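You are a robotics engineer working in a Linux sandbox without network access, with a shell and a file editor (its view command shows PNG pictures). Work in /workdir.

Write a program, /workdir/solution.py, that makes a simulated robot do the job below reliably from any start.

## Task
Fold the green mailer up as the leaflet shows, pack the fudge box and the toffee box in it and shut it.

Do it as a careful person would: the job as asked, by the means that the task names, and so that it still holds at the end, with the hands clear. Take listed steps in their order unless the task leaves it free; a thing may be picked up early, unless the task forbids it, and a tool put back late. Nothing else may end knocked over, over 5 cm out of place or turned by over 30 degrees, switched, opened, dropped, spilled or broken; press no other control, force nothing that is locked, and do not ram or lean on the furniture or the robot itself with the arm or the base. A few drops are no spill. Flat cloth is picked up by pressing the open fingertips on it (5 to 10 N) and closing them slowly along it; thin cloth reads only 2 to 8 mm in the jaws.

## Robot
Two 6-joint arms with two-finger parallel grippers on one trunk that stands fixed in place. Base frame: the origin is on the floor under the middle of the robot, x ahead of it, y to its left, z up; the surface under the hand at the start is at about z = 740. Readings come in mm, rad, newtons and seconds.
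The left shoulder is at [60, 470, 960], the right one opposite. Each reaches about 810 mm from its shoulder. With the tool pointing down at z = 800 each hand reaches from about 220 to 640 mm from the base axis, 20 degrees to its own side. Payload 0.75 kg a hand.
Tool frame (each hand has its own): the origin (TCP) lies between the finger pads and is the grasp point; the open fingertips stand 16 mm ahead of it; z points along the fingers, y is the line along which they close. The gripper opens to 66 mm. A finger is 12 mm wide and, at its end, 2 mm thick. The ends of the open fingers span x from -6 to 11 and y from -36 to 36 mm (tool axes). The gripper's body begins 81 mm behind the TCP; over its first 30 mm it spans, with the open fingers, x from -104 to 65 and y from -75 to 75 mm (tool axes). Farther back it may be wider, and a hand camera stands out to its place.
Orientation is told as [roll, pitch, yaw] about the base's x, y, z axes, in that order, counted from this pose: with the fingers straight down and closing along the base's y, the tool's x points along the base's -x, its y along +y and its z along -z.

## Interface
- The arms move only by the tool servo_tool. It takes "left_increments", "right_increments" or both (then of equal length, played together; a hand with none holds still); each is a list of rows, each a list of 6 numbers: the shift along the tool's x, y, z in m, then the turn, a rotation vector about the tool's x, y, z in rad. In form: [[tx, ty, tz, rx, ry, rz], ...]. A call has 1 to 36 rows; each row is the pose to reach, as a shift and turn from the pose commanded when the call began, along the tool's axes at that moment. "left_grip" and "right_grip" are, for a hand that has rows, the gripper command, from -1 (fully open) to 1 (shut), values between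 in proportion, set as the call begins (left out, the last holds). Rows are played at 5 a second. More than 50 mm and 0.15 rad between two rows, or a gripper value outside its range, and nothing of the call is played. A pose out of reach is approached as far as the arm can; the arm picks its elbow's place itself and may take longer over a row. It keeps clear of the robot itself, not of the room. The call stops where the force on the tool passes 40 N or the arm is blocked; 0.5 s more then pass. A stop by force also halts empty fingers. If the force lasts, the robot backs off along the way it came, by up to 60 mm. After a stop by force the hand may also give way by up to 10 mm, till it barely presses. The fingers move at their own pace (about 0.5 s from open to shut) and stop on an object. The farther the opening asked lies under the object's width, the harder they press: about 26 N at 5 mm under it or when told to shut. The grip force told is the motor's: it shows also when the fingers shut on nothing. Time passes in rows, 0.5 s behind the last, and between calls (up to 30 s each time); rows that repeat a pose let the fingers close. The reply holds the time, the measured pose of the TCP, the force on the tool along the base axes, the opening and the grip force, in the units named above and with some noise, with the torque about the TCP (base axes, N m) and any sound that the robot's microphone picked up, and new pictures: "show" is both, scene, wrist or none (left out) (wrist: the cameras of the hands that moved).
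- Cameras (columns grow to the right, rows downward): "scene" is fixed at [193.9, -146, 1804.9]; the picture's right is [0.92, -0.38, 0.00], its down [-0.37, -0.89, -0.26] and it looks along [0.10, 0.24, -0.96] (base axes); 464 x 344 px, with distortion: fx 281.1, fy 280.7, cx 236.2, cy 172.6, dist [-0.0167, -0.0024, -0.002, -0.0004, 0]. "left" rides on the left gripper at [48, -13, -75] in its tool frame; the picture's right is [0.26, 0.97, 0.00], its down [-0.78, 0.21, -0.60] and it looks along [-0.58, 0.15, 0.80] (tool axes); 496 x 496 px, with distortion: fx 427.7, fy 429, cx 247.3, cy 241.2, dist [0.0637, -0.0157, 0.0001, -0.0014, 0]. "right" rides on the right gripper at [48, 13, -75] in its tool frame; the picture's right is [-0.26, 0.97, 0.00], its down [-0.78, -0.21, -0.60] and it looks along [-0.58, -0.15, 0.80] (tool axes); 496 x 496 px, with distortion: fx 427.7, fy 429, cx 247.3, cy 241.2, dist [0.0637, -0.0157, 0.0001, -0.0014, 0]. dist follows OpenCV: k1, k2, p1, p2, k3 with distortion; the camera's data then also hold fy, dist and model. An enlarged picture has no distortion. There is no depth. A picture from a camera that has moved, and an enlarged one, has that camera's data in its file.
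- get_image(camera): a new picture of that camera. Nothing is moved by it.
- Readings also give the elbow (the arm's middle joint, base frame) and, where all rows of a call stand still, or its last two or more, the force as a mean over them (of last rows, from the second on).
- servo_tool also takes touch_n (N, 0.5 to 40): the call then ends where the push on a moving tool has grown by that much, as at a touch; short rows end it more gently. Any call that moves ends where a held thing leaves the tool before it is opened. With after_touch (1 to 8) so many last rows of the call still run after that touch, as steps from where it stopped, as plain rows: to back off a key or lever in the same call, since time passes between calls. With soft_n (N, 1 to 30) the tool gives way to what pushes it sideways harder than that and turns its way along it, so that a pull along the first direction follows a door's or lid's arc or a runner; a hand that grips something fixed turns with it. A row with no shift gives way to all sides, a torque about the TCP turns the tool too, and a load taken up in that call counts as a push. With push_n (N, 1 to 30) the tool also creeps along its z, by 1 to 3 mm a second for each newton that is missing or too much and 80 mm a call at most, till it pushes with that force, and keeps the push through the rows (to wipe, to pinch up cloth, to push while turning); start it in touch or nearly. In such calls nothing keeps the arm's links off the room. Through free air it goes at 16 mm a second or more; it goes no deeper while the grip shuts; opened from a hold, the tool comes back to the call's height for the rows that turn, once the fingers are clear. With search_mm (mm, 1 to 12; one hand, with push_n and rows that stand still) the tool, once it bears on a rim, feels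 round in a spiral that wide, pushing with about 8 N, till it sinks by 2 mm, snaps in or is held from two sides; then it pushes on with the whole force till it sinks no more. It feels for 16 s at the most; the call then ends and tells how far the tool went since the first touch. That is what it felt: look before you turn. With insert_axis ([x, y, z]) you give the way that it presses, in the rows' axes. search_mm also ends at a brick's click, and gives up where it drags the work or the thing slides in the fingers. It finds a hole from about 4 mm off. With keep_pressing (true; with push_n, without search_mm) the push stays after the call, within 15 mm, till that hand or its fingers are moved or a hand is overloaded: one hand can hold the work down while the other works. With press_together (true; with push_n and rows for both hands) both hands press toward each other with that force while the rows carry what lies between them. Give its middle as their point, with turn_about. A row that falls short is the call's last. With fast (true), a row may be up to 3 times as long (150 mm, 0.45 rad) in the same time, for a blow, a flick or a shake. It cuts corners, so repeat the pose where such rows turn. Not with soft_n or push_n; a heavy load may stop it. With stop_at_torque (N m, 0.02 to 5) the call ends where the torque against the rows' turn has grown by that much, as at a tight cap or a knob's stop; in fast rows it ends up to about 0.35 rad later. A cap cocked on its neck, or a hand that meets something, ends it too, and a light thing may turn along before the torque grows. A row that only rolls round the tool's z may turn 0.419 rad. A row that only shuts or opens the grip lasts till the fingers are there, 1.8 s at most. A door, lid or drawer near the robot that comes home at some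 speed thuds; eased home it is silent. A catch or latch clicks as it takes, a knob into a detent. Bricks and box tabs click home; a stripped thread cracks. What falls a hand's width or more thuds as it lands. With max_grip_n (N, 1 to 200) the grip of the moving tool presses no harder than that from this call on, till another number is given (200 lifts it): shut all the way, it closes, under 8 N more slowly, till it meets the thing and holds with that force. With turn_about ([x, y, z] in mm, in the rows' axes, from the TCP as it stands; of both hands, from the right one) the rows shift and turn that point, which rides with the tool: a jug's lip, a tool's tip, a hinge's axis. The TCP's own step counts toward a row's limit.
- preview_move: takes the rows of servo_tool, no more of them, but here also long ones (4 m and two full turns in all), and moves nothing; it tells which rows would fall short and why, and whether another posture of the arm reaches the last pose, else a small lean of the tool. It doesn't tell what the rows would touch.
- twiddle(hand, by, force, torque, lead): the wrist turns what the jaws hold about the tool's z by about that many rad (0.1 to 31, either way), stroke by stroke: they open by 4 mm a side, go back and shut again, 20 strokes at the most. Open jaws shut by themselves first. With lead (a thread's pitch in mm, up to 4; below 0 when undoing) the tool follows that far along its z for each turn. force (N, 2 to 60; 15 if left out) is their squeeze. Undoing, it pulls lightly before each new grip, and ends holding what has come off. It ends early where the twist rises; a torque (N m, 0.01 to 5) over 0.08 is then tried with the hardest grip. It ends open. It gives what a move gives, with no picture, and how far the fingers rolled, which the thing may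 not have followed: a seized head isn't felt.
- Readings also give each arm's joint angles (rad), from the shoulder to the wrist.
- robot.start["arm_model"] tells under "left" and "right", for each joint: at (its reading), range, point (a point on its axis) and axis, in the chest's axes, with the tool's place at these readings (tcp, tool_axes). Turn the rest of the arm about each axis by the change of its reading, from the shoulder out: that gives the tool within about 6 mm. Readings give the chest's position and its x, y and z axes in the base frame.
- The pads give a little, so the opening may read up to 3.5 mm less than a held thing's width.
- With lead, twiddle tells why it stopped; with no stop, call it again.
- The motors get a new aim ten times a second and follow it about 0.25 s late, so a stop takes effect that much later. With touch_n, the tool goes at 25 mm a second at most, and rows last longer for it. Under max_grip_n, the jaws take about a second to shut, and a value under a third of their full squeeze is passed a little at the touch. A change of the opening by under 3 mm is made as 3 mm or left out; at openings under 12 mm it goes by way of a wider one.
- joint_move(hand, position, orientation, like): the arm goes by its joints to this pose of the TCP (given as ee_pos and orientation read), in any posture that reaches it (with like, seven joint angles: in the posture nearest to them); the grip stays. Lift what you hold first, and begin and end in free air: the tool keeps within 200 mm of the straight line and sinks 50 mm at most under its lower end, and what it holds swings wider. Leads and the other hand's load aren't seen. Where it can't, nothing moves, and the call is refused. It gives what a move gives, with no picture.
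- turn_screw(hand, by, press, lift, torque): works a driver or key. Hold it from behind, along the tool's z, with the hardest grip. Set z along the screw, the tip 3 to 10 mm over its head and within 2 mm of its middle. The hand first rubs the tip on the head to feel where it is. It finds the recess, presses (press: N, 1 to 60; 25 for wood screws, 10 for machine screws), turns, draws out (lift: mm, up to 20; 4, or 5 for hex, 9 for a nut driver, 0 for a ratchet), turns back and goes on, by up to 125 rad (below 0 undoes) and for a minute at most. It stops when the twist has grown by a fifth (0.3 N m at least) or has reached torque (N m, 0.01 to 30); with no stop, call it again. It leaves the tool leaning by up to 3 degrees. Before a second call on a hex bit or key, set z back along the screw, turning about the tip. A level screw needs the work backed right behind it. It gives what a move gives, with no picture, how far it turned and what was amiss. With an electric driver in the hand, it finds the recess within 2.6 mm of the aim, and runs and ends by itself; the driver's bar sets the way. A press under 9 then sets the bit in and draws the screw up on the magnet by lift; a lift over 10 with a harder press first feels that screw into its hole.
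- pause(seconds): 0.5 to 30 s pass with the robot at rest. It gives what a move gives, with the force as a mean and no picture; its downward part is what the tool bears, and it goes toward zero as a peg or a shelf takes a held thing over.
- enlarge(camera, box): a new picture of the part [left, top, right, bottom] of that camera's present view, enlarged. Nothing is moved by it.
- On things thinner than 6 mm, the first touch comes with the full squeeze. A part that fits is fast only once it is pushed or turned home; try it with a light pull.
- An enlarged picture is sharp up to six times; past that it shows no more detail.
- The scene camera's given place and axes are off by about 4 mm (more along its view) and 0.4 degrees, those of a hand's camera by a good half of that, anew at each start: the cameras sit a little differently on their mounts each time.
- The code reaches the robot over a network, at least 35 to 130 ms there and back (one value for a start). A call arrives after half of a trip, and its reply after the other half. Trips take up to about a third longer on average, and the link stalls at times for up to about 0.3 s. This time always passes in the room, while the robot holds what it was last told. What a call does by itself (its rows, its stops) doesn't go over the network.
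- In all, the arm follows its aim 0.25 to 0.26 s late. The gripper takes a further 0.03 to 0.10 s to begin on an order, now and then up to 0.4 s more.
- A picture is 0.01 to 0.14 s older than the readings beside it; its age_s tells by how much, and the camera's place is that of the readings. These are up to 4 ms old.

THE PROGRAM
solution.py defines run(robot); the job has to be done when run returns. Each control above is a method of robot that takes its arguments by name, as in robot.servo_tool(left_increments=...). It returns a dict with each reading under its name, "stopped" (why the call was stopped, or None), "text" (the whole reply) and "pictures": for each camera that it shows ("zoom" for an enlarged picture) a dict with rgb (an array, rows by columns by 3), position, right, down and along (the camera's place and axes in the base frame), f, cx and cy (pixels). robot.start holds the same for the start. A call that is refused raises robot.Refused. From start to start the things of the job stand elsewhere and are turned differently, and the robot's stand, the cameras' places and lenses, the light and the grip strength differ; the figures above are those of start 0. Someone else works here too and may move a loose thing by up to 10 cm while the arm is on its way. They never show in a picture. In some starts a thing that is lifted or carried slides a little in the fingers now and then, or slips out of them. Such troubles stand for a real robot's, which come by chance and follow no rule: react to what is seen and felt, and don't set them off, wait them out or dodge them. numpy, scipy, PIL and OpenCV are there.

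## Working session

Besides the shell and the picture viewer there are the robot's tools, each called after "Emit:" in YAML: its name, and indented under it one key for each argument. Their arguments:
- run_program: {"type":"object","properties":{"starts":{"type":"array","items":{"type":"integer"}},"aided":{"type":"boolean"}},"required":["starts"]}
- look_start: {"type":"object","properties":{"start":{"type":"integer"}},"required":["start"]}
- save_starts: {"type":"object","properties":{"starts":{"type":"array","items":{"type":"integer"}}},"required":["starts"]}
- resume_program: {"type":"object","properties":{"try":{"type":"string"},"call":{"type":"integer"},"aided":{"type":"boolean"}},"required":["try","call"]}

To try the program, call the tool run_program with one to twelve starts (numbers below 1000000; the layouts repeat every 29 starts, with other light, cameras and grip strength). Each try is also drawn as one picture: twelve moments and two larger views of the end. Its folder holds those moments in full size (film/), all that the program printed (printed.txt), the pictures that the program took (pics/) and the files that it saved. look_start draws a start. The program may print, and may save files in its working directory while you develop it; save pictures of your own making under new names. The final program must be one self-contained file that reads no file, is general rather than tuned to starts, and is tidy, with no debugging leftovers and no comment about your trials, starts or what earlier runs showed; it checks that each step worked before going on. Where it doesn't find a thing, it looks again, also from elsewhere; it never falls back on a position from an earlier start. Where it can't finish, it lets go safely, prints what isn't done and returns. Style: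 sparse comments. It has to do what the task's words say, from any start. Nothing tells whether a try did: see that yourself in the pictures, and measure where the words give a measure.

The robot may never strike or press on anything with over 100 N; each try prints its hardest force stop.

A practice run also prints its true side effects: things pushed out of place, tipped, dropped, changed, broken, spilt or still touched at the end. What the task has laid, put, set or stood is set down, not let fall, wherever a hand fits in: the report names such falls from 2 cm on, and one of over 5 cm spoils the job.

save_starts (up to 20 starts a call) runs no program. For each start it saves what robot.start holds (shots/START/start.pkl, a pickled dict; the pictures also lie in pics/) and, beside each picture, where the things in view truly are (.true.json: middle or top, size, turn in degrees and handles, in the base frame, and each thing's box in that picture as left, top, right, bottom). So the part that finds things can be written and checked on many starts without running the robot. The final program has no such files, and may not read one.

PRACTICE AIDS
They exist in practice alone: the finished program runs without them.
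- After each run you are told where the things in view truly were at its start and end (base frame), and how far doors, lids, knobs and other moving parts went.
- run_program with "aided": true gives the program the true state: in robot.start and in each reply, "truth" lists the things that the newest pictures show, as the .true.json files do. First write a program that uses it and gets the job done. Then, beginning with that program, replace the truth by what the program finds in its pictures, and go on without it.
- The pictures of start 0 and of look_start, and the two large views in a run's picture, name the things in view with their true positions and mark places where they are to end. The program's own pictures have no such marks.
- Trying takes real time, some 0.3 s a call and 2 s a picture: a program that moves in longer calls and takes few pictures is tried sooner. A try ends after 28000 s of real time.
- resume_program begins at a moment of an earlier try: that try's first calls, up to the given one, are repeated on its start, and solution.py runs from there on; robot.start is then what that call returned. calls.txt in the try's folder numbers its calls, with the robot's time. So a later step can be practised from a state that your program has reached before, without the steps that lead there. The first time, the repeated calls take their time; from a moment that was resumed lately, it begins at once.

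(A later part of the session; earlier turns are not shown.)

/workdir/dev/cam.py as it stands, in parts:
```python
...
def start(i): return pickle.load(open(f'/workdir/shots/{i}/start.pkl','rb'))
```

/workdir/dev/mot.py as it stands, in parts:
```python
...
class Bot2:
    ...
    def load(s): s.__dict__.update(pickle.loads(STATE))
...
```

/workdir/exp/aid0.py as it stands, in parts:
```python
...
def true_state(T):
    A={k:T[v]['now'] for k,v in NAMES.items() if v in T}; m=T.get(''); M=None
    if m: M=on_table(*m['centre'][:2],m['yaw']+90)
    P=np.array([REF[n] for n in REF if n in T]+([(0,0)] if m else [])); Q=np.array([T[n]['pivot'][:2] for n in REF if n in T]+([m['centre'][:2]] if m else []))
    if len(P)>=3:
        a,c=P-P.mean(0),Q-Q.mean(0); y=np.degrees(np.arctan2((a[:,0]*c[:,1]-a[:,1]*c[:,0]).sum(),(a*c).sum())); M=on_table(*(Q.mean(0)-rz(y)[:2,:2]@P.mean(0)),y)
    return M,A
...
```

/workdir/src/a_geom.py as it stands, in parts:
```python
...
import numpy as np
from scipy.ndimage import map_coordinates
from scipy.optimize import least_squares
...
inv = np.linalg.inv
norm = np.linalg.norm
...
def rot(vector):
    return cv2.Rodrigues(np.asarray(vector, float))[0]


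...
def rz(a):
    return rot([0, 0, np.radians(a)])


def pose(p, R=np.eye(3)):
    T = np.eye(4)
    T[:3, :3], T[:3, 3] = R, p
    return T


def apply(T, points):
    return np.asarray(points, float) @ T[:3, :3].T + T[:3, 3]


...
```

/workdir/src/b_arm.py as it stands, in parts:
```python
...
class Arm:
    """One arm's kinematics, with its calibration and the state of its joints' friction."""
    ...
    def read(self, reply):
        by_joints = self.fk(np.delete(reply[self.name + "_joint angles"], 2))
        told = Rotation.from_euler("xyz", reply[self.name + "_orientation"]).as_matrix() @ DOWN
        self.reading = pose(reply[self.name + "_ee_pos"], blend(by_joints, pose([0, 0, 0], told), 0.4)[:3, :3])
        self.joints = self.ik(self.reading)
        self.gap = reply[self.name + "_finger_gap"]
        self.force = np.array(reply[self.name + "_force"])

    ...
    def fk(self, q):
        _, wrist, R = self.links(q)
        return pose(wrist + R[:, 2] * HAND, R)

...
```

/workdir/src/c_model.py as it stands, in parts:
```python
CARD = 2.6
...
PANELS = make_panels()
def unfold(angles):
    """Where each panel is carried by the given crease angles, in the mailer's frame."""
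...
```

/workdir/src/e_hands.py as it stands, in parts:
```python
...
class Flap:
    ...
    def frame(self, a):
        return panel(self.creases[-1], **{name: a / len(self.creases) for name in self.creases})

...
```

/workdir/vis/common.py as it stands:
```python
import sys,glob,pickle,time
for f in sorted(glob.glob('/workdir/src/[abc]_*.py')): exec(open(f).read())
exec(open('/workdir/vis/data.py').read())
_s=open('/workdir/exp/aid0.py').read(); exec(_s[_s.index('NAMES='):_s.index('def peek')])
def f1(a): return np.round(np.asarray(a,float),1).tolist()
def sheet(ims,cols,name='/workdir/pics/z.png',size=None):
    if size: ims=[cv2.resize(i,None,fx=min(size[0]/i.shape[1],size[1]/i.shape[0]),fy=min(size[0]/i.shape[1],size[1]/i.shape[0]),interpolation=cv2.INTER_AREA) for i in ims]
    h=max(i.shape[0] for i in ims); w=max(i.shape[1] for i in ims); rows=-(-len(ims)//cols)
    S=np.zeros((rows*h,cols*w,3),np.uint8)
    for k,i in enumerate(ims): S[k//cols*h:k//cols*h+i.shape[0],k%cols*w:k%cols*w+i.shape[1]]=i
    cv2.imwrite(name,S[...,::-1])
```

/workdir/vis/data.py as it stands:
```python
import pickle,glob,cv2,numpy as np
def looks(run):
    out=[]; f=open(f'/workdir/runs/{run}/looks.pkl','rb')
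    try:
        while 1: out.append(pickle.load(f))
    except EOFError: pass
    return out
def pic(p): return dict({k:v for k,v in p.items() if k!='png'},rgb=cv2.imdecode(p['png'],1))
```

View /workdir/pics/z.png

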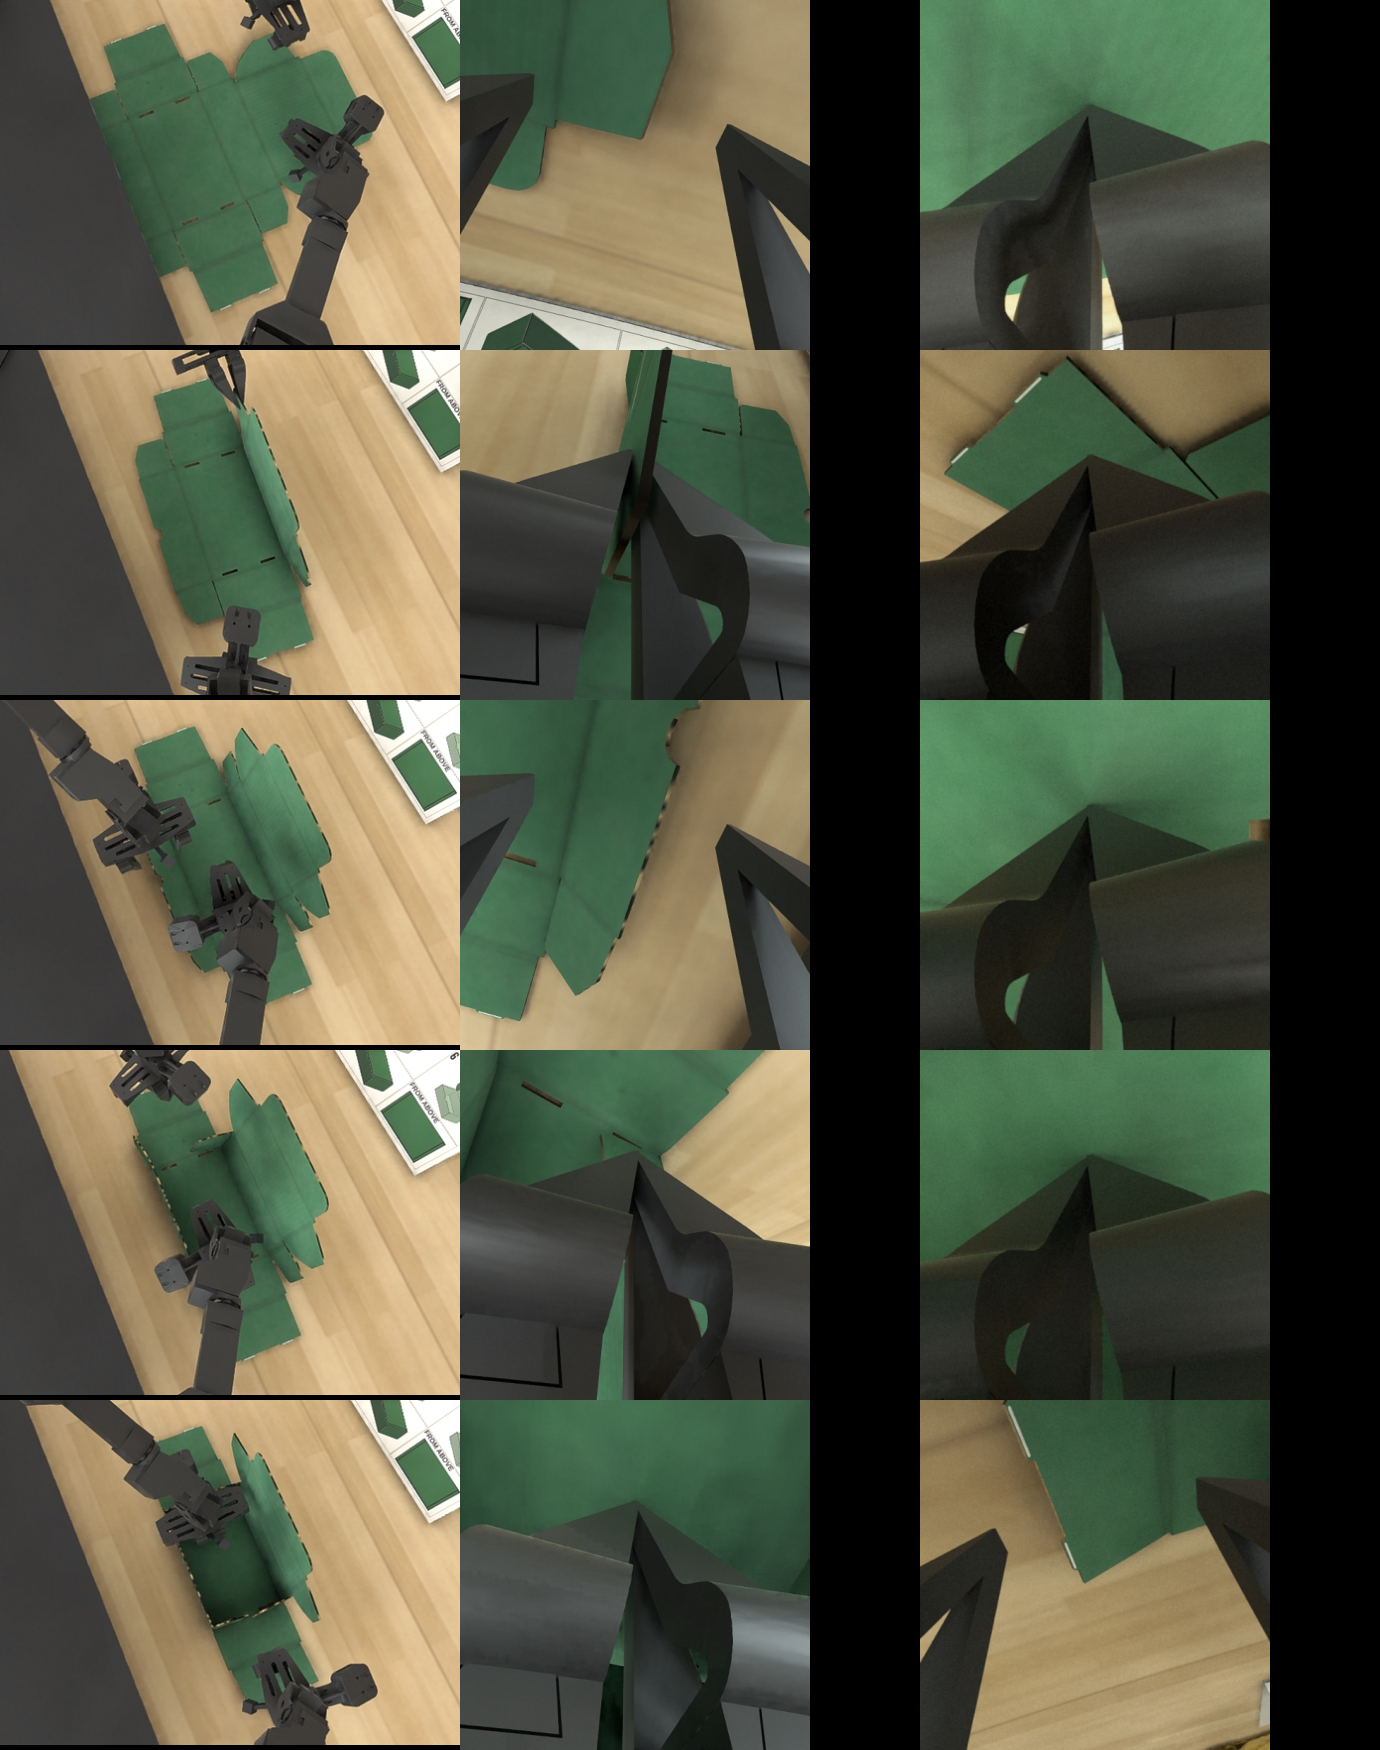

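View /workdir/pics/z2.png

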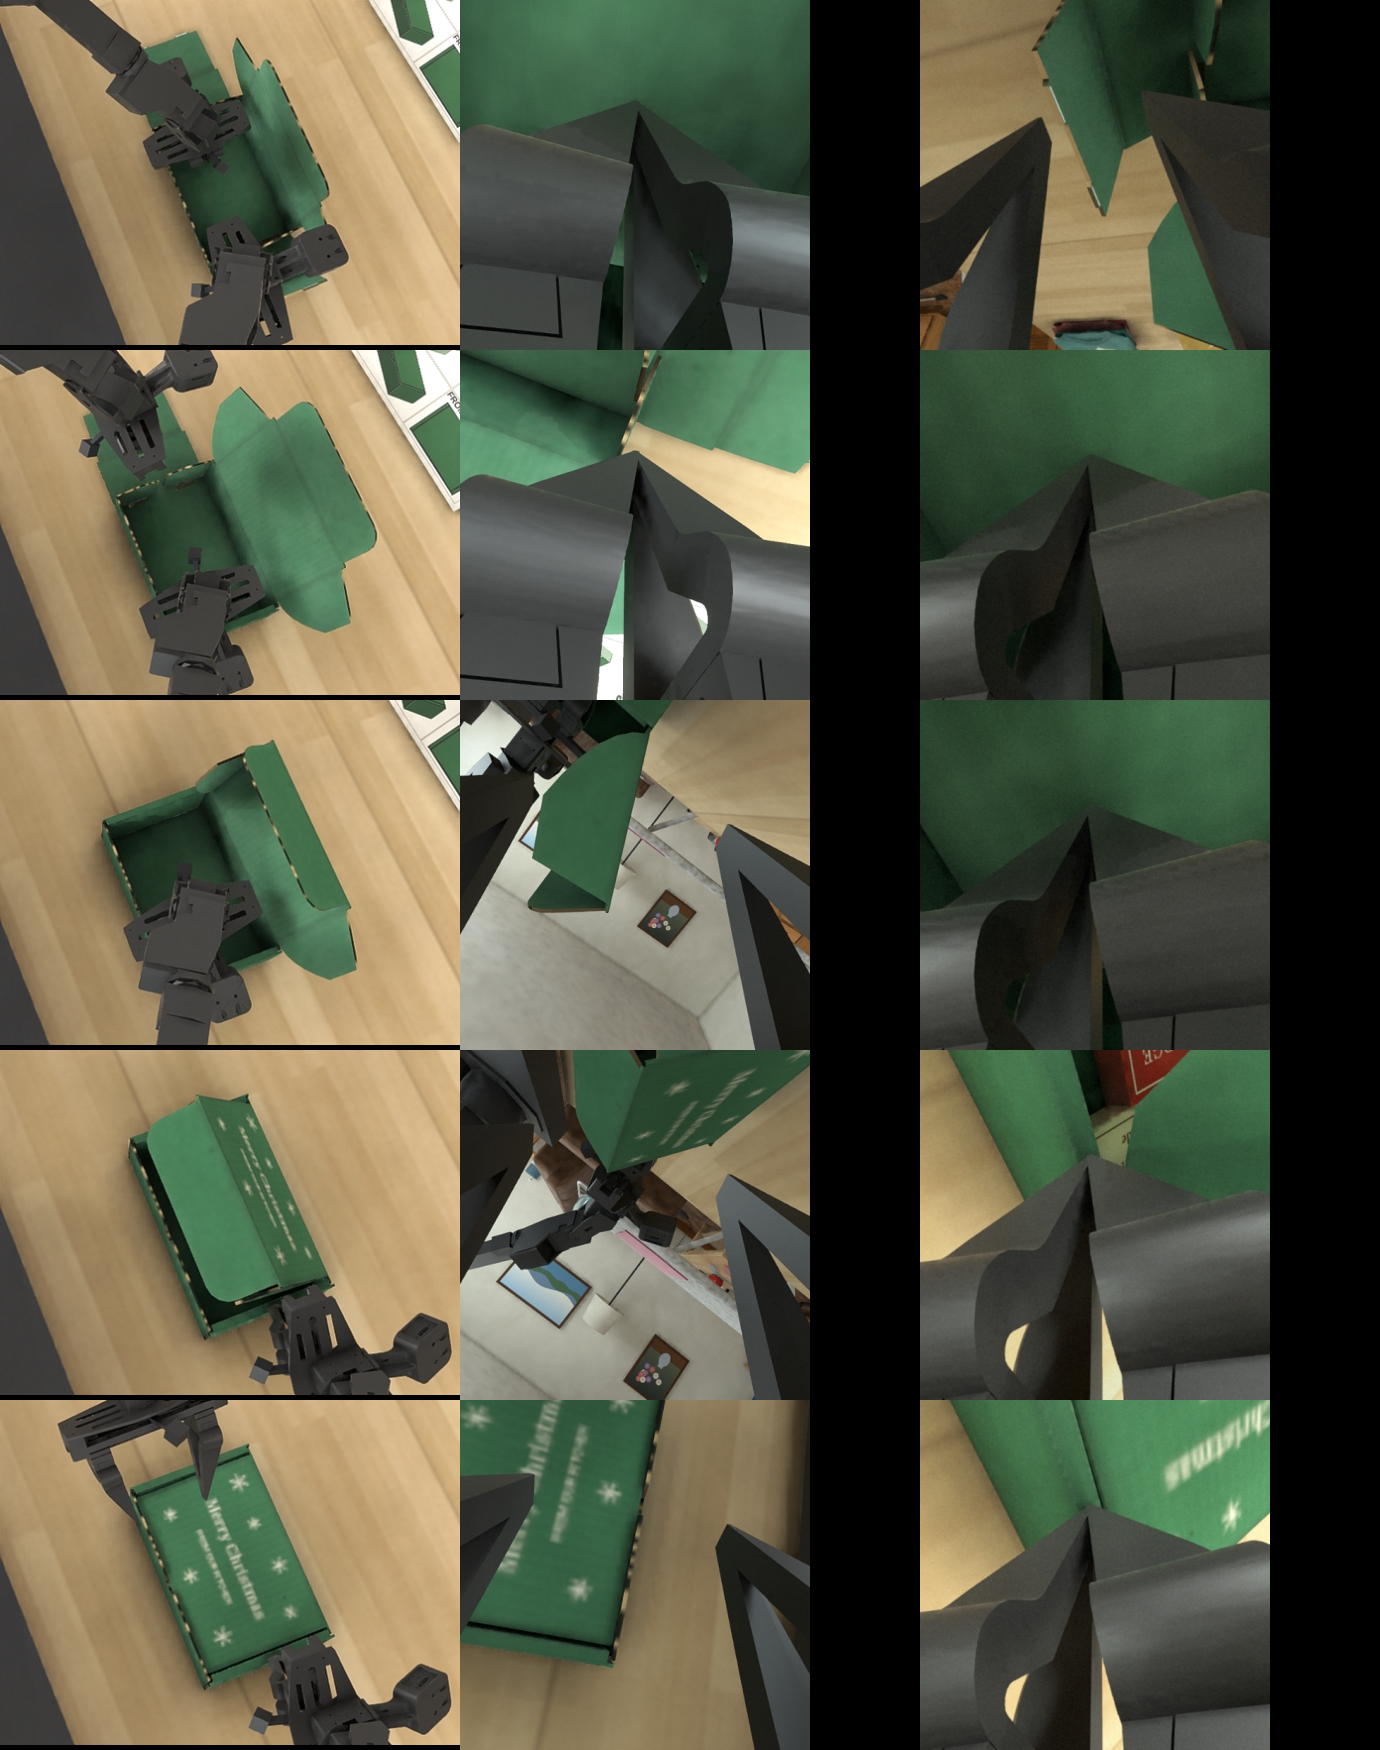

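```bash
cd /workdir && python3 - <<'E'
exec(open('/workdir/vis/common.py').read())
L=looks('068_start2')
r=L[40]
for c,p in r['pics'].items(): print(c,{k:(v if k!='png' else pic(p)['rgb'].shape) for k,v in p.items()})
print(L[0]['pics']['scene'].keys(), {k:v for k,v in L[0]['pics']['scene'].items() if k!='png'})
ims=[]
for i in (0,34,41,45,53,56,62,76):
    i=min(i,len(L)-1)
    while L[i]['kind']!='look': i+=1
    ims.append(pic(L[i]['pics']['zoom'])['rgb'])
L=looks('068_start15')
for i in (0,34,41,-1):
    while L[i]['kind']!='look': i+=1
    ims.append(pic(L[i]['pics']['zoom'])['rgb'])
sheet(ims,3)
E
```

```text
zoom {'position': array([ 292.7,  873.9, 1465.4]), 'right': array([-0.999 , -0.0445,  0.    ]), 'down': array([-0.0292,  0.6555, -0.7546]), 'along': array([ 0.0336, -0.7539, -0.6562]), 'f': 684.0, 'cx': 270.2, 'cy': 216.9, 'age_s': 0.031, 'png': (348, 464, 3)}
left {'position': array([287.7,  12.4, 932.6]), 'right': array([-0.9515, -0.3002, -0.0674]), 'down': array([-0.3   ,  0.8564,  0.4201]), 'along': array([-0.0683,  0.4199, -0.905 ]), 'f': 427.7, 'cx': 247.3, 'cy': 241.2, 'fy': 429.0, 'dist': array([ 0.0637, -0.0157,  0.0001, -0.0014,  0.    ]), 'model': 'radial', 'age_s': 0.026, 'png': (496, 496, 3)}
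right {'position': array([ 415.9, -133.6,  909.3]), 'right': array([-0.2876, -0.8875, -0.3601]), 'down': array([-0.7937,  0.0104,  0.6082]), 'along': array([-0.536 ,  0.4607, -0.7074]), 'f': 427.7, 'cx': 247.3, 'cy': 241.2, 'fy': 429.0, 'dist': array([ 0.0637, -0.0157,  0.0001, -0.0014,  0.    ]), 'model': 'radial', 'age_s': 0.025, 'png': (496, 496, 3)}
dict_keys(['position', 'right', 'down', 'along', 'f', 'cx', 'cy', 'fy', 'dist', 'model', 'age_s', 'png']) {'position': array([ 292.7,  873.9, 1465.4]), 'right': array([-0.999 , -0.0445,  0.    ]), 'down': array([-0.0292,  0.6555, -0.7546]), 'along': array([ 0.0336, -0.7539, -0.6562]), 'f': 342.9, 'cx': 236.2, 'cy': 172.6, 'fy': 342.4, 'dist': array([-0.0167, -0.0024, -0.002 , -0.0004,  0.    ]), 'model': 'radial', 'age_s': 0.018}
```

View /workdir/pics/z.png

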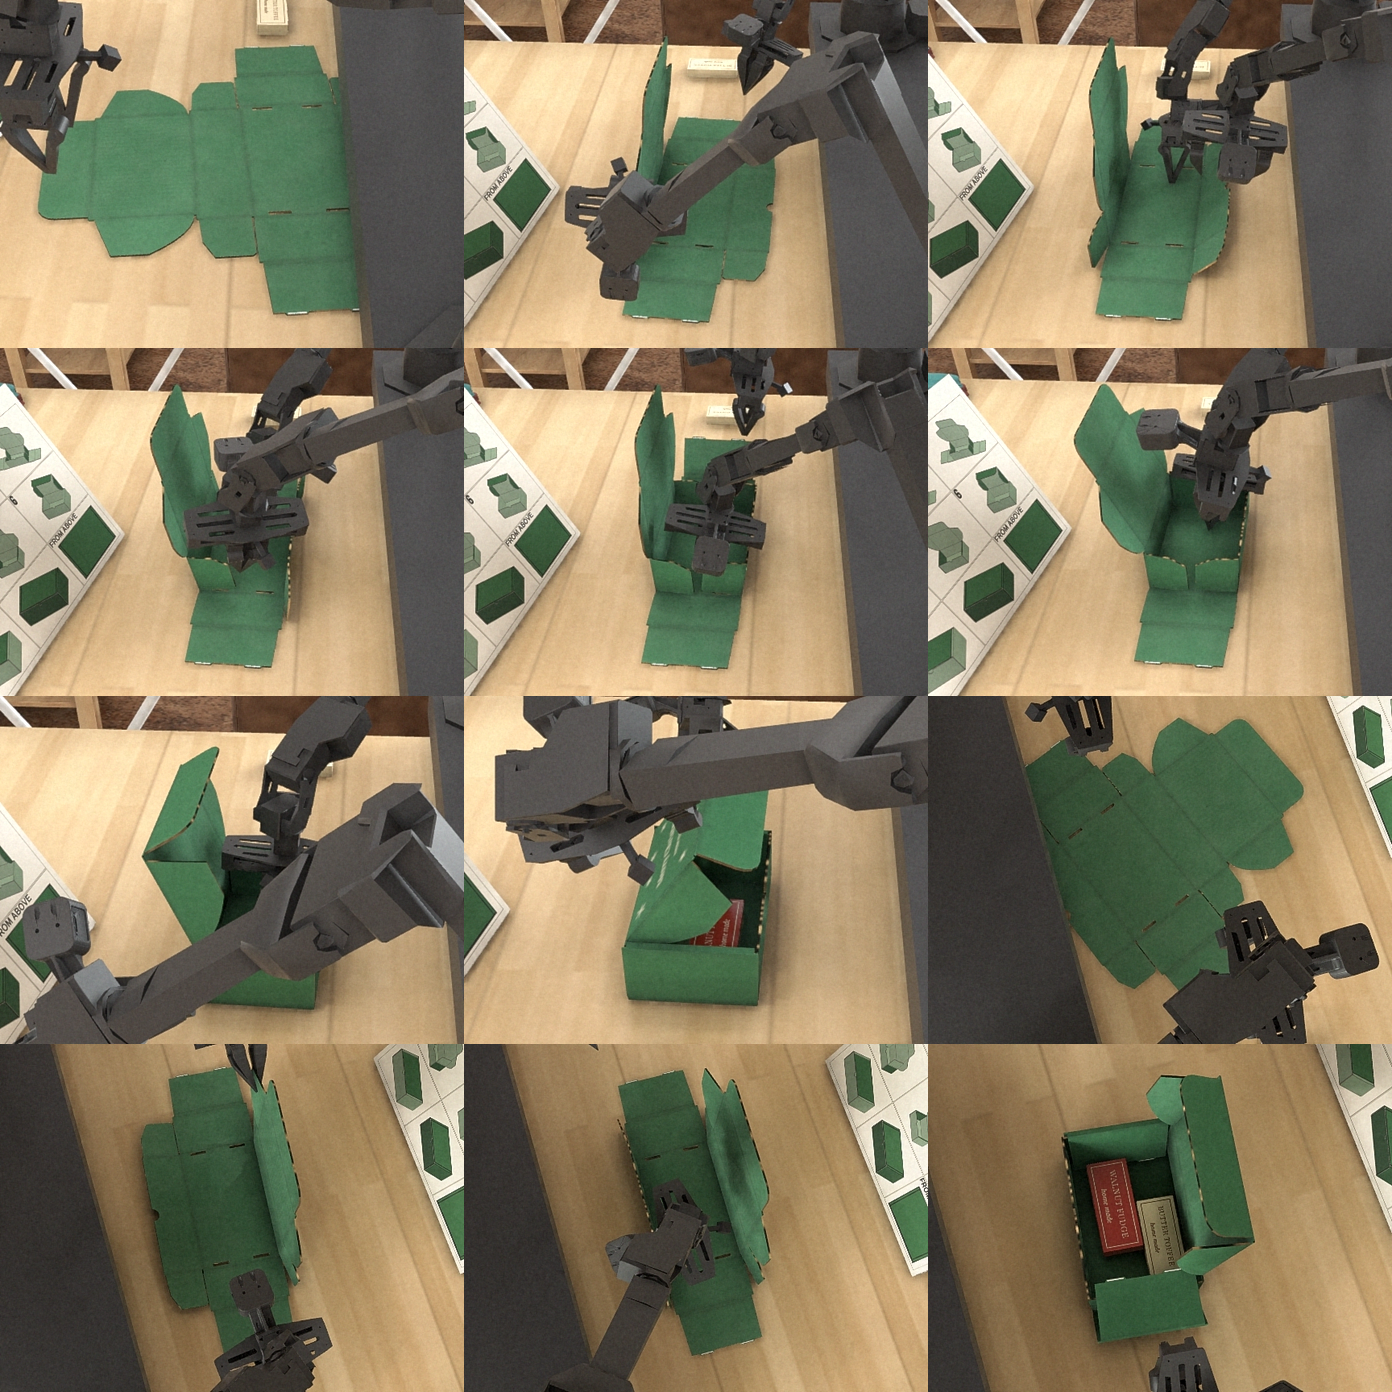

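```bash
cd /workdir && python3 - <<'E'
exec(open('/workdir/vis/common.py').read())
import json
for s in range(29):
    st=pickle.load(open(f'shots/{s}/start.pkl','rb')); p=st['pictures']['scene']
    print(s,np.round(p['position']).tolist(),np.round(p['along'],2).tolist(),round(p['f']),p['rgb'].shape[:2],st['pictures']['left']['rgb'].shape[:2],round(st['pictures']['left']['f']),np.round(st['left_ee_pos']).tolist(),np.round(st['right_ee_pos']).tolist())
sheet([pickle.load(open(f'shots/{s}/start.pkl','rb'))['pictures']['scene']['rgb'] for s in range(29)],5,size=(320,240))
E
```

```text
0 [194.0, -146.0, 1805.0] [0.1, 0.24, -0.96] 281 (344, 464) (496, 496) 428 [361.0, 451.0, 970.0] [354.0, 6.0, 985.0]
1 [220.0, 53.0, 1895.0] [0.17, 0.13, -0.98] 405 (344, 464) (496, 496) 428 [376.0, 433.0, 1026.0] [288.0, 26.0, 946.0]
2 [293.0, 874.0, 1465.0] [0.03, -0.75, -0.66] 343 (344, 464) (496, 496) 428 [475.0, 293.0, 968.0] [351.0, -40.0, 978.0]
3 [111.0, -90.0, 2170.0] [0.14, 0.1, -0.98] 412 (344, 464) (496, 496) 428 [351.0, 43.0, 1027.0] [411.0, -334.0, 1024.0]
4 [238.0, -139.0, 1866.0] [0.15, 0.18, -0.97] 347 (344, 464) (496, 496) 428 [366.0, 329.0, 1032.0] [349.0, -55.0, 985.0]
5 [147.0, 52.0, 1789.0] [0.21, 0.03, -0.98] 348 (344, 464) (496, 496) 428 [371.0, 194.0, 1008.0] [340.0, -99.0, 981.0]
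6 [210.0, 28.0, 1817.0] [0.13, -0.12, -0.98] 355 (344, 464) (496, 496) 428 [290.0, 12.0, 1066.0] [479.0, -339.0, 993.0]
7 [261.0, -34.0, 1830.0] [0.04, -0.05, -1.0] 274 (344, 464) (496, 496) 428 [288.0, 33.0, 1054.0] [440.0, -383.0, 986.0]
8 [-49.0, 81.0, 2102.0] [0.38, 0.02, -0.92] 461 (344, 464) (496, 496) 428 [376.0, 317.0, 976.0] [285.0, -54.0, 1075.0]
9 [170.0, -289.0, 1810.0] [0.18, 0.29, -0.94] 346 (344, 464) (496, 496) 428 [287.0, 41.0, 1063.0] [356.0, -220.0, 1026.0]
10 [199.0, -127.0, 1847.0] [0.08, 0.14, -0.99] 245 (344, 464) (496, 496) 428 [343.0, 87.0, 998.0] [359.0, -213.0, 1059.0]
11 [15.0, -2.0, 1797.0] [0.29, 0.1, -0.95] 323 (344, 464) (496, 496) 428 [354.0, 223.0, 1003.0] [284.0, -60.0, 1064.0]
12 [228.0, 7.0, 1854.0] [0.12, -0.01, -0.99] 370 (344, 464) (496, 496) 428 [323.0, 146.0, 1026.0] [384.0, -164.0, 977.0]
13 [79.0, -183.0, 1777.0] [0.14, 0.25, -0.96] 252 (344, 464) (496, 496) 428 [387.0, 159.0, 986.0] [383.0, -168.0, 976.0]
14 [207.0, 96.0, 1822.0] [0.12, 0.01, -0.99] 355 (344, 464) (496, 496) 428 [392.0, 401.0, 1053.0] [353.0, -25.0, 985.0]
15 [281.0, -307.0, 1833.0] [0.06, 0.2, -0.98] 265 (344, 464) (496, 496) 428 [288.0, 29.0, 1052.0] [388.0, -332.0, 1062.0]
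16 [117.0, -360.0, 2171.0] [0.17, 0.24, -0.96] 461 (344, 464) (496, 496) 428 [328.0, 135.0, 1032.0] [308.0, -176.0, 1071.0]
17 [131.0, 1.0, 1817.0] [0.32, 0.08, -0.95] 388 (344, 464) (496, 496) 428 [369.0, 334.0, 988.0] [351.0, -42.0, 983.0]
18 [108.0, -430.0, 2134.0] [0.24, 0.24, -0.94] 461 (344, 464) (496, 496) 428 [290.0, 18.0, 1074.0] [352.0, -379.0, 1011.0]
19 [199.0, -105.0, 1840.0] [0.09, 0.13, -0.99] 351 (344, 464) (496, 496) 428 [330.0, 128.0, 1055.0] [275.0, -93.0, 1062.0]
20 [71.0, 18.0, 2223.0] [0.19, 0.06, -0.98] 444 (344, 464) (496, 496) 428 [348.0, 233.0, 1041.0] [289.0, -27.0, 1075.0]
21 [210.0, -361.0, 1809.0] [0.14, 0.28, -0.95] 326 (344, 464) (496, 496) 428 [290.0, 19.0, 1053.0] [345.0, -237.0, 1077.0]
22 [248.0, 59.0, 1859.0] [0.12, 0.1, -0.99] 244 (344, 464) (496, 496) 428 [365.0, 448.0, 974.0] [288.0, -29.0, 1018.0]
23 [44.0, 192.0, 1756.0] [0.31, -0.13, -0.94] 346 (344, 464) (496, 496) 428 [318.0, 357.0, 1022.0] [290.0, -3.0, 1050.0]
24 [255.0, -110.0, 1805.0] [0.03, 0.17, -0.99] 280 (344, 464) (496, 496) 428 [321.0, 151.0, 1010.0] [340.0, -99.0, 1029.0]
25 [86.0, -329.0, 2189.0] [0.18, 0.24, -0.95] 461 (344, 464) (496, 496) 428 [315.0, 161.0, 1051.0] [322.0, -148.0, 1021.0]
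26 [63.0, 123.0, 1825.0] [0.19, -0.08, -0.98] 323 (344, 464) (496, 496) 428 [450.0, 381.0, 1038.0] [352.0, -38.0, 1019.0]
27 [-20.0, 172.0, 1802.0] [0.35, -0.11, -0.93] 344 (344, 464) (496, 496) 428 [357.0, 390.0, 1077.0] [289.0, -25.0, 1019.0]
28 [140.0, -212.0, 1827.0] [0.09, 0.27, -0.96] 230 (344, 464) (496, 496) 428 [273.0, 98.0, 1073.0] [349.0, -230.0, 1028.0]
```

View /workdir/pics/z.png

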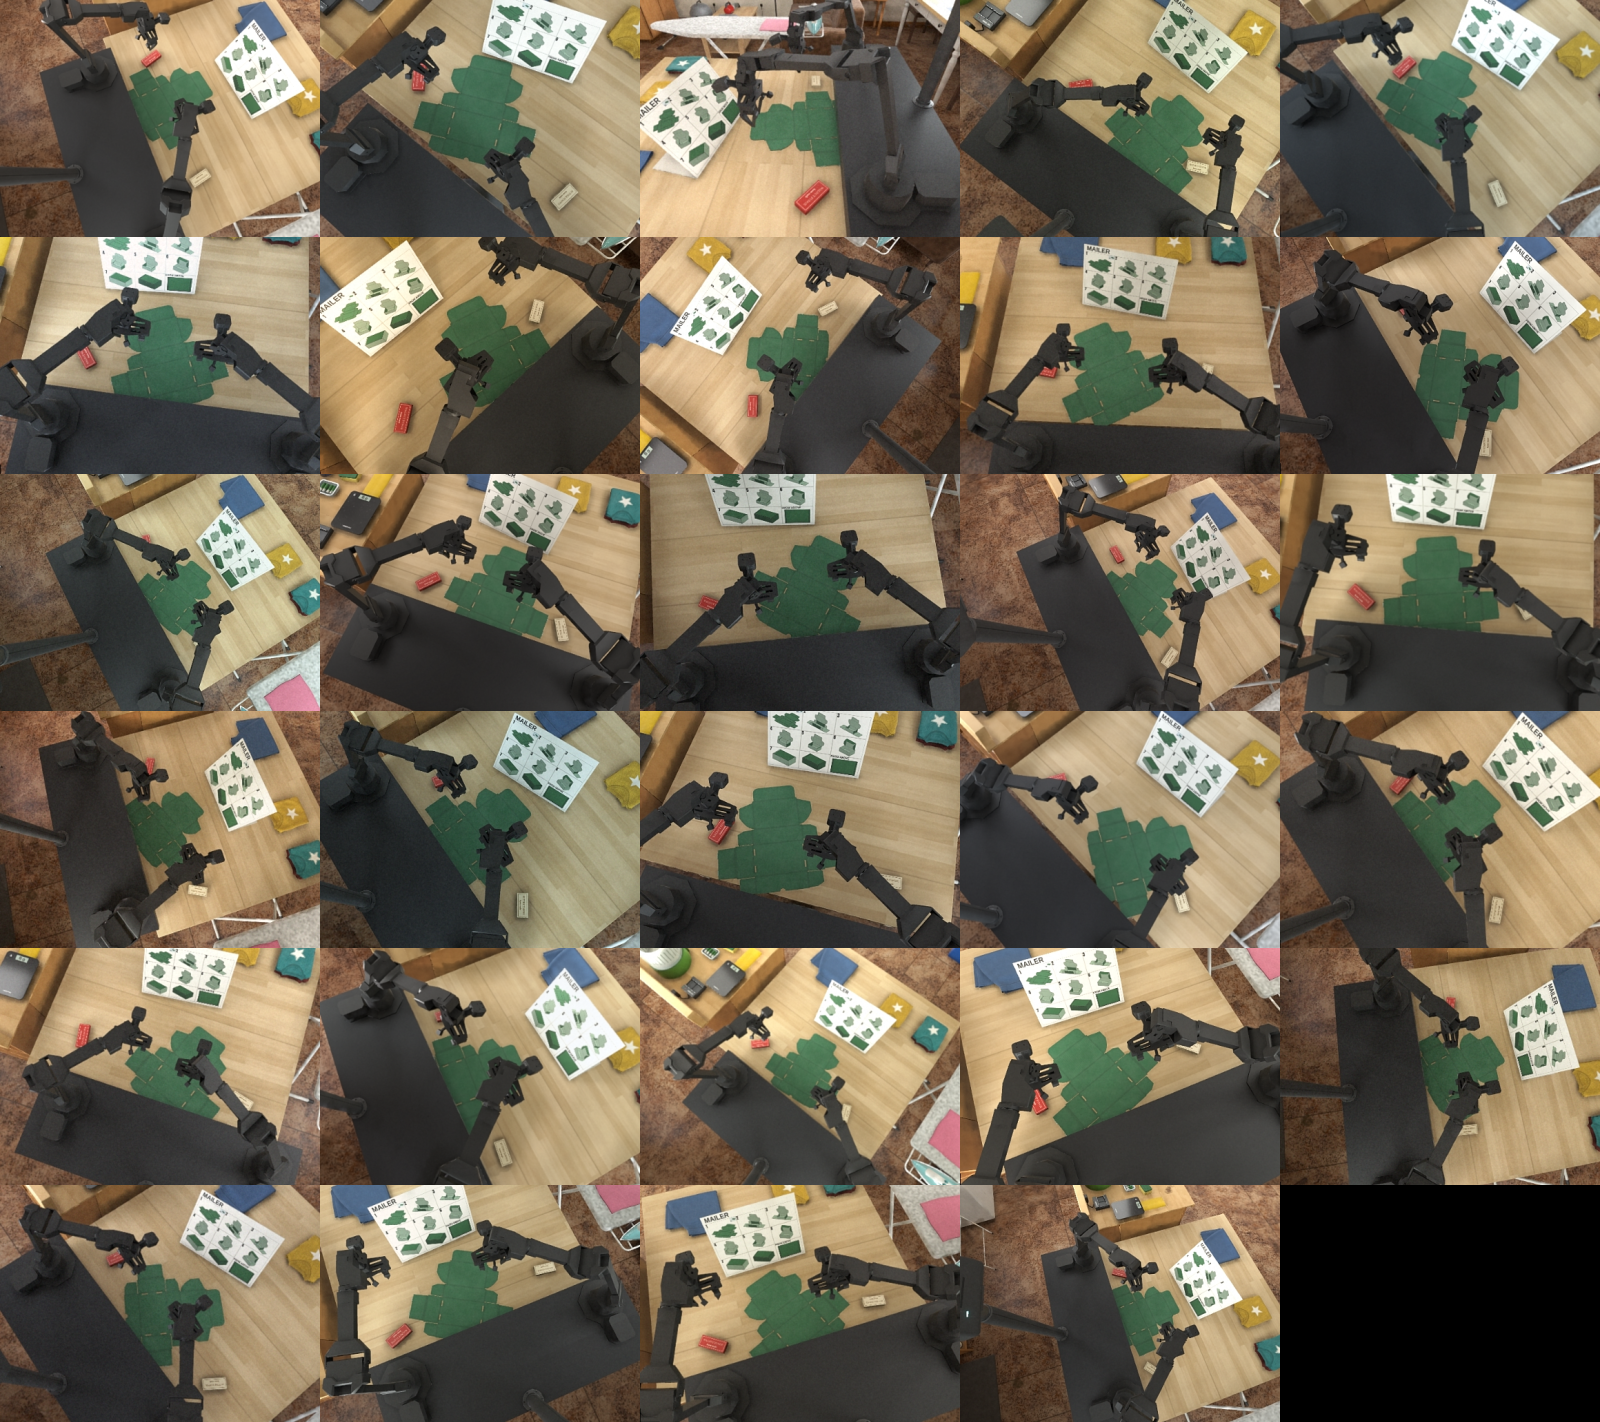

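```bash
cd /workdir && cat > src/d_see.py <<'E'


SLOTS = [[(21.4 * a, 99.4 * b), (48.4 * a, 99.4 * b), (48.4 * a, 103.6 * b), (21.4 * a, 103.6 * b)]
         for a in (1, -1) for b in (1, -1)]
CORNERS = [np.c_[outline, np.full(len(outline), CARD)] for *_, outline in PANELS.values()]
CHART_ORIGIN = np.array([-140, -260])


def make_chart():
    """A map of the flat blank that tells, for each mm, the panel's number."""
    chart = np.full((520, 475), -1, np.int16)
    for i, corners in enumerate(CORNERS):
        cv2.fillPoly(chart, [np.int32((corners[:, :2] - CHART_ORIGIN) * 16)], i, shift=4)
    return chart


def make_rim():
    """Points along all outlines, as the panel's number, the place and the outward direction."""
    rows = []
    for i, loop, sense in [(i, c[:, :2], 1) for i, c in enumerate(CORNERS)] + [(0, np.array(s), -1) for s in SLOTS]:
        sense *= np.sign(cv2.contourArea(np.float32(loop), True))
        for a, b in zip(loop, np.roll(loop, -1, 0)):
            n, (du, dv) = int(norm(b - a) / 4) + 1, sense * (b - a) / norm(b - a)
            rows += [(i, *(a + (b - a) * (k + 0.5) / n), dv, -du, 0) for k in range(n)]
    rows = np.array(rows)
    return rows[:, 0].astype(int), rows[:, 1:3], rows[:, 3:]


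CHART = make_chart()
RIM_PANEL, RIM_POINT, RIM_OUTWARD = make_rim()


def placed(frame, angles):
    return frame @ np.array(list(unfold(angles).values()))


def each(T, points):
    return np.einsum("nij,nj->ni", T[:, :3, :3], points) + T[:, :3, 3]


def nudge(v):
    return pose(v[:3], rot(np.radians(v[3:6])))


def pick_at(image, xy):
    x, y = np.rint(xy).astype(int).T
    return image[y.clip(0, image.shape[0] - 1), x.clip(0, image.shape[1] - 1)]


def disc(radius):
    return cv2.getStructuringElement(cv2.MORPH_ELLIPSE, (2 * radius + 1, 2 * radius + 1))


class Picture:
    """A picture without distortion, and its camera."""

    def __init__(self, picture, shrink=1):
        K = np.array([[picture["f"], 0, picture["cx"]], [0, picture.get("fy", picture["f"]), picture["cy"]], [0, 0, 1]])
        self.rgb, self.focal, self.centre = picture["rgb"], K.diagonal()[:2] / shrink, (K[:2, 2] + 0.5) / shrink - 0.5
        if "dist" in picture:
            grid = cv2.initUndistortRectifyMap(K, np.array(picture["dist"]), None, K, self.rgb.shape[1::-1], cv2.CV_32F)
            self.rgb = cv2.remap(self.rgb, *grid, cv2.INTER_LINEAR, borderMode=cv2.BORDER_REPLICATE)
        self.rgb = cv2.resize(np.float32(self.rgb), None, fx=1 / shrink, fy=1 / shrink, interpolation=cv2.INTER_AREA)
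        axes = Rotation.from_matrix(np.stack([picture["right"], picture["down"], picture["along"]], 1))
        self.place = pose(picture["position"], axes.as_matrix())

    def pixels(self, points):
        return points[:, :2] / np.maximum(points[:, 2:], 1) * self.focal + self.centre

    def project(self, points):
        return self.pixels(apply(inv(self.place), points))

    def shows(self, xy):
        return np.all((xy > 2) & (xy < np.subtract(self.rgb.shape[1::-1], 3)), axis=1)

    def from_above(self, image, plane, half, mm):
        """Resamples an image onto a square around the origin of a plane. Rows run along its y."""
        K = np.array([[self.focal[0], 0, self.centre[0]], [0, self.focal[1], self.centre[1]], [0, 0, 1]])
        H = K @ (inv(self.place) @ plane)[:3, [0, 1, 3]] @ [[mm, 0, -half], [0, mm, -half], [0, 0, 1]]
        size = int(2 * half / mm) + 1
        return cv2.warpPerspective(image, H, (size, size), flags=cv2.INTER_LINEAR | cv2.WARP_INVERSE_MAP)


class View(Picture):
    """A picture with the green card and its edges marked. Dark parts may hide card and tell nothing."""

    def __init__(self, picture, shrink=1):
        super().__init__(picture, shrink)
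        red, green, blue = cv2.split(cv2.GaussianBlur(self.rgb, (0, 0), 0.9))
        total = red + green + blue + 20
        hue = (green - red) / total
        card = (hue > 0.08) & (green - blue > 0.02 * total)
        clear = (hue < 0.03) & ((total > 440) | (total > 200) & (red - blue > 0.09 * total))
        hidden = cv2.dilate(cv2.morphologyEx(np.uint8(~card & ~clear), cv2.MORPH_OPEN, disc(3)), disc(2))
        self.card = np.float32(card) - clear
        self.clear = cv2.erode(np.uint8(clear), disc(2))
        slopes = [cv2.Sobel(red - green, -1, *axis) for axis in ((1, 0), (0, 1))]
        y, x = np.nonzero(cv2.Canny(*np.int16(slopes), 16, 28, L2gradient=True) * (1 - hidden))
        xy, outward = np.c_[x, y], np.c_[slopes[0][y, x], slopes[1][y, x]]
        outward /= norm(outward, axis=1)[:, None]
        drop = pick_at(hue, xy - 2.5 * outward) - pick_at(hue, xy + 1.5 * outward)
        keep = pick_at(card, xy - 2.5 * outward) & (drop > 0.07) & self.shows(xy)
        self.edges, self.outward = xy[keep][::2], outward[keep][::2]
        self.slack = np.zeros(6)

    def rim(self, panels):
        """The parts of the outlines that this camera sees. panels are their poses relative to it."""
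        eyes = inv(panels)[:, :3, 3]
        faces = CARD * (eyes[:, 2] > CARD / 2)
        local = np.c_[RIM_POINT, faces[RIM_PANEL]]
        points = each(panels[RIM_PANEL], local)
        steep = np.abs(eyes[RIM_PANEL, 2]) > 0.1 * norm(points, axis=1)
        i = np.flatnonzero(self.shows(self.pixels(points)) & (points[:, 2] > 20) & steep)
        beyond = each(panels[RIM_PANEL[i]], local[i] + 1.6 * RIM_OUTWARD[i])
        rays = beyond @ panels[:, :3, :3]
        way = (faces - eyes[:, 2])[:, None] / (rays[..., 2] + 1e-9)
        hits = pick_at(CHART, (eyes[:, None, :2] + way[..., None] * rays[..., :2] - CHART_ORIGIN).reshape(-1, 2))
        covered = (hits.reshape(way.shape) == np.arange(len(panels))[:, None]) & (way > 0)
        i = i[~np.any(covered & (way < 1 + 5 / norm(beyond, axis=1)), axis=0)]
        turned = panels[RIM_PANEL[i], :3, :3]
        along = np.einsum("nij,nj->ni", turned, np.cross([0, 0, 1], RIM_OUTWARD[i]))
        outward = np.cross(points[i], along)[:, :2] * np.sign(eyes[RIM_PANEL[i], 2:] - CARD / 2)
        return RIM_PANEL[i], local[i], points[i], outward / norm(outward, axis=1)[:, None]

    def match(self, panels, reach):
        """Pairs each edge in the picture with the nearest like part of the outlines."""
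        index, local, points, outward = self.rim(panels)
        xy, per_mm = self.pixels(points), self.focal[0] / points[:, 2]
        self.astray = pick_at(self.clear, xy - 1.5 * outward * per_mm[:, None]).sum()
        if not len(index) or not len(self.edges):
            return index[:0], local[:0], outward[:0], outward[:0]
        weight = 1.5 * reach * np.median(per_mm)
        far, j = cKDTree(np.c_[xy, weight * outward]).query(np.c_[self.edges, weight * self.outward])
        good = far < (reach + 1.5) * per_mm[j]
        return index[j[good]], local[j[good]], (self.edges[good] - self.centre) / self.focal, outward[j[good]]

    def agreement(self, panels):
        panels = inv(self.place) @ panels
        return np.sum(1 / (1 + (misses(panels, self.match(panels, 8)) / 2.5)**2)) - 1.5 * self.astray


def misses(panels, pairs):
    index, local, rays, outward = pairs
    points = each(panels[index], local)
    return np.sum((points[:, :2] - rays * points[:, 2:]) * outward, axis=1)


def fit(views, layout, spread, reaches):
    """Finds the unknowns, of the given spread, with which layout() lays the panels onto the views' edges."""
    z, n = np.zeros(len(spread)), len(spread)
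    for reach in reaches:
        pairs = [view.match(panels, reach) for view, panels in zip(views, layout(z * spread))]
        r, *moved = [np.concatenate(list(map(misses, layout((z + d) * spread), pairs)))
                     for d in 0.01 * np.eye(n + 1, n, -1)]
        J, step = 100 * (np.array(moved) - r), np.zeros(n)
        for _ in range(4):
            weighted = J / (1 + (2.5 * (r + step @ J) / reach)**2)**2 / (1.5 + 0.3 * reach)**2
            step = -np.linalg.solve(weighted @ J.T + np.eye(n), weighted @ r + z)
        z += step
    return z * spread


def search(view, frame, angles, reach, turns):
    """Slides and turns the mailer's shadow on the table until it covers the green."""
    mm, half = 4, 400
    floor = pose(frame[:3, 3])
    green = view.from_above(view.card, floor, half + reach, mm)
    eye = view.place[:3, 3] - floor[:3, 3]
    shifts = np.arange(-reach, reach + 1, mm)
    best = -np.inf, frame
    for turn in turns:
        turned = frame @ pose([0, 0, 0], rz(turn))
        shadow = np.zeros((2 * half // mm + 1,) * 2, np.float32)
        for T, corners in zip(placed(inv(floor) @ turned, angles), CORNERS):
            p = apply(T, corners) - eye
            cv2.fillPoly(shadow, [np.int32((eye[:2] - p[:, :2] * eye[2] / p[:, 2:] + half) * 16 / mm)], 1, shift=4)
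        scores = cv2.matchTemplate(green, shadow, cv2.TM_CCORR) - 0.4 * np.hypot(*np.meshgrid(shifts, shifts))
        _, score, _, (i, j) = cv2.minMaxLoc(scores - abs(turn))
        if score > best[0]:
            best = score, pose([shifts[i], shifts[j], 0]) @ turned
    return best[1]
E
sed -i 's/^from scipy.ndimage import map_coordinates$/from scipy.spatial import cKDTree/; /^from scipy.optimize import least_squares$/d' src/a_geom.py && head -14 src/a_geom.py
cat >> vis/common.py <<'E'
exec(open('/workdir/src/d_see.py').read())
def overlay(v,panels,k=2,txt=''):
    im=cv2.resize(np.uint8(v.rgb.clip(0,255)),None,fx=k,fy=k,interpolation=cv2.INTER_CUBIC)
    P=lambda q:tuple(np.int32(np.rint((np.array(q)+.5)*k-.5)).tolist())
    for q in v.edges: cv2.circle(im,P(q),1,(255,255,0),-1)
    idx,loc,pts,out=v.rim(inv(v.place)@panels)
    for q,o in zip(v.pixels(pts),out): cv2.line(im,P(q),P(q+1.5*o),(255,0,255),1)
    cv2.putText(im,txt,(4,16),0,.5,(255,255,255),1)
    return im
E
python3 - <<'E'
exec(open('/workdir/vis/common.py').read())
L=looks('068_start0')
ims=[];A={}
for i,r in enumerate(L):
    M_,A_=true_state(r['truth']); A.update(A_)
    if M_ is not None: M=M_
    if i in (41,45,53):
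      for c in('zoom','left' if i<50 else 'right'):
        t=time.time(); v=View(pic(r['pics'][c]),1 if c=='zoom' else 2)
        if c!='zoom':
            a=r['arms'][c]; arm=Arm.__new__(Arm); arm.side=1 if c=='left' else -1; arm.shoulder=np.array([60.,470*arm.side,960]); v.place=arm.fk(a['joints']+a['offsets'])@inv(a['reading'])@v.place@a['mount']
        t1=time.time(); s=v.agreement(placed(M,A)); print(i,c,len(v.edges),round(s),v.astray,round(t1-t,3),round(time.time()-t1,4))
        ims.append(overlay(v,placed(M,A),2 if c=='zoom' else 2.8))
sheet(ims,2,size=(800,600))
E
```

```text
"""Folds a roll-end mailer, packs two sweets boxes in it and shuts it.

Lengths are in mm and angles in degrees, except for joint angles (rad). The mailer's frame has its
origin under the middle of the base, u (x) toward the lid and v (y) to the left.
"""
import re

import cv2
import numpy as np
from scipy.spatial import cKDTree
from scipy.spatial.transform import Rotation

TABLE = 740.0
DOWN = np.diag([-1.0, 1.0, -1.0])
41 zoom 670 132 61 0.04 0.0051
41 left 223 188 0 0.02 0.0026
45 zoom 653 122 48 0.018 0.0046
45 left 135 70 0 0.016 0.0034
53 zoom 470 78 36 0.016 0.0045
53 right 305 173 0 0.015 0.0028
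```

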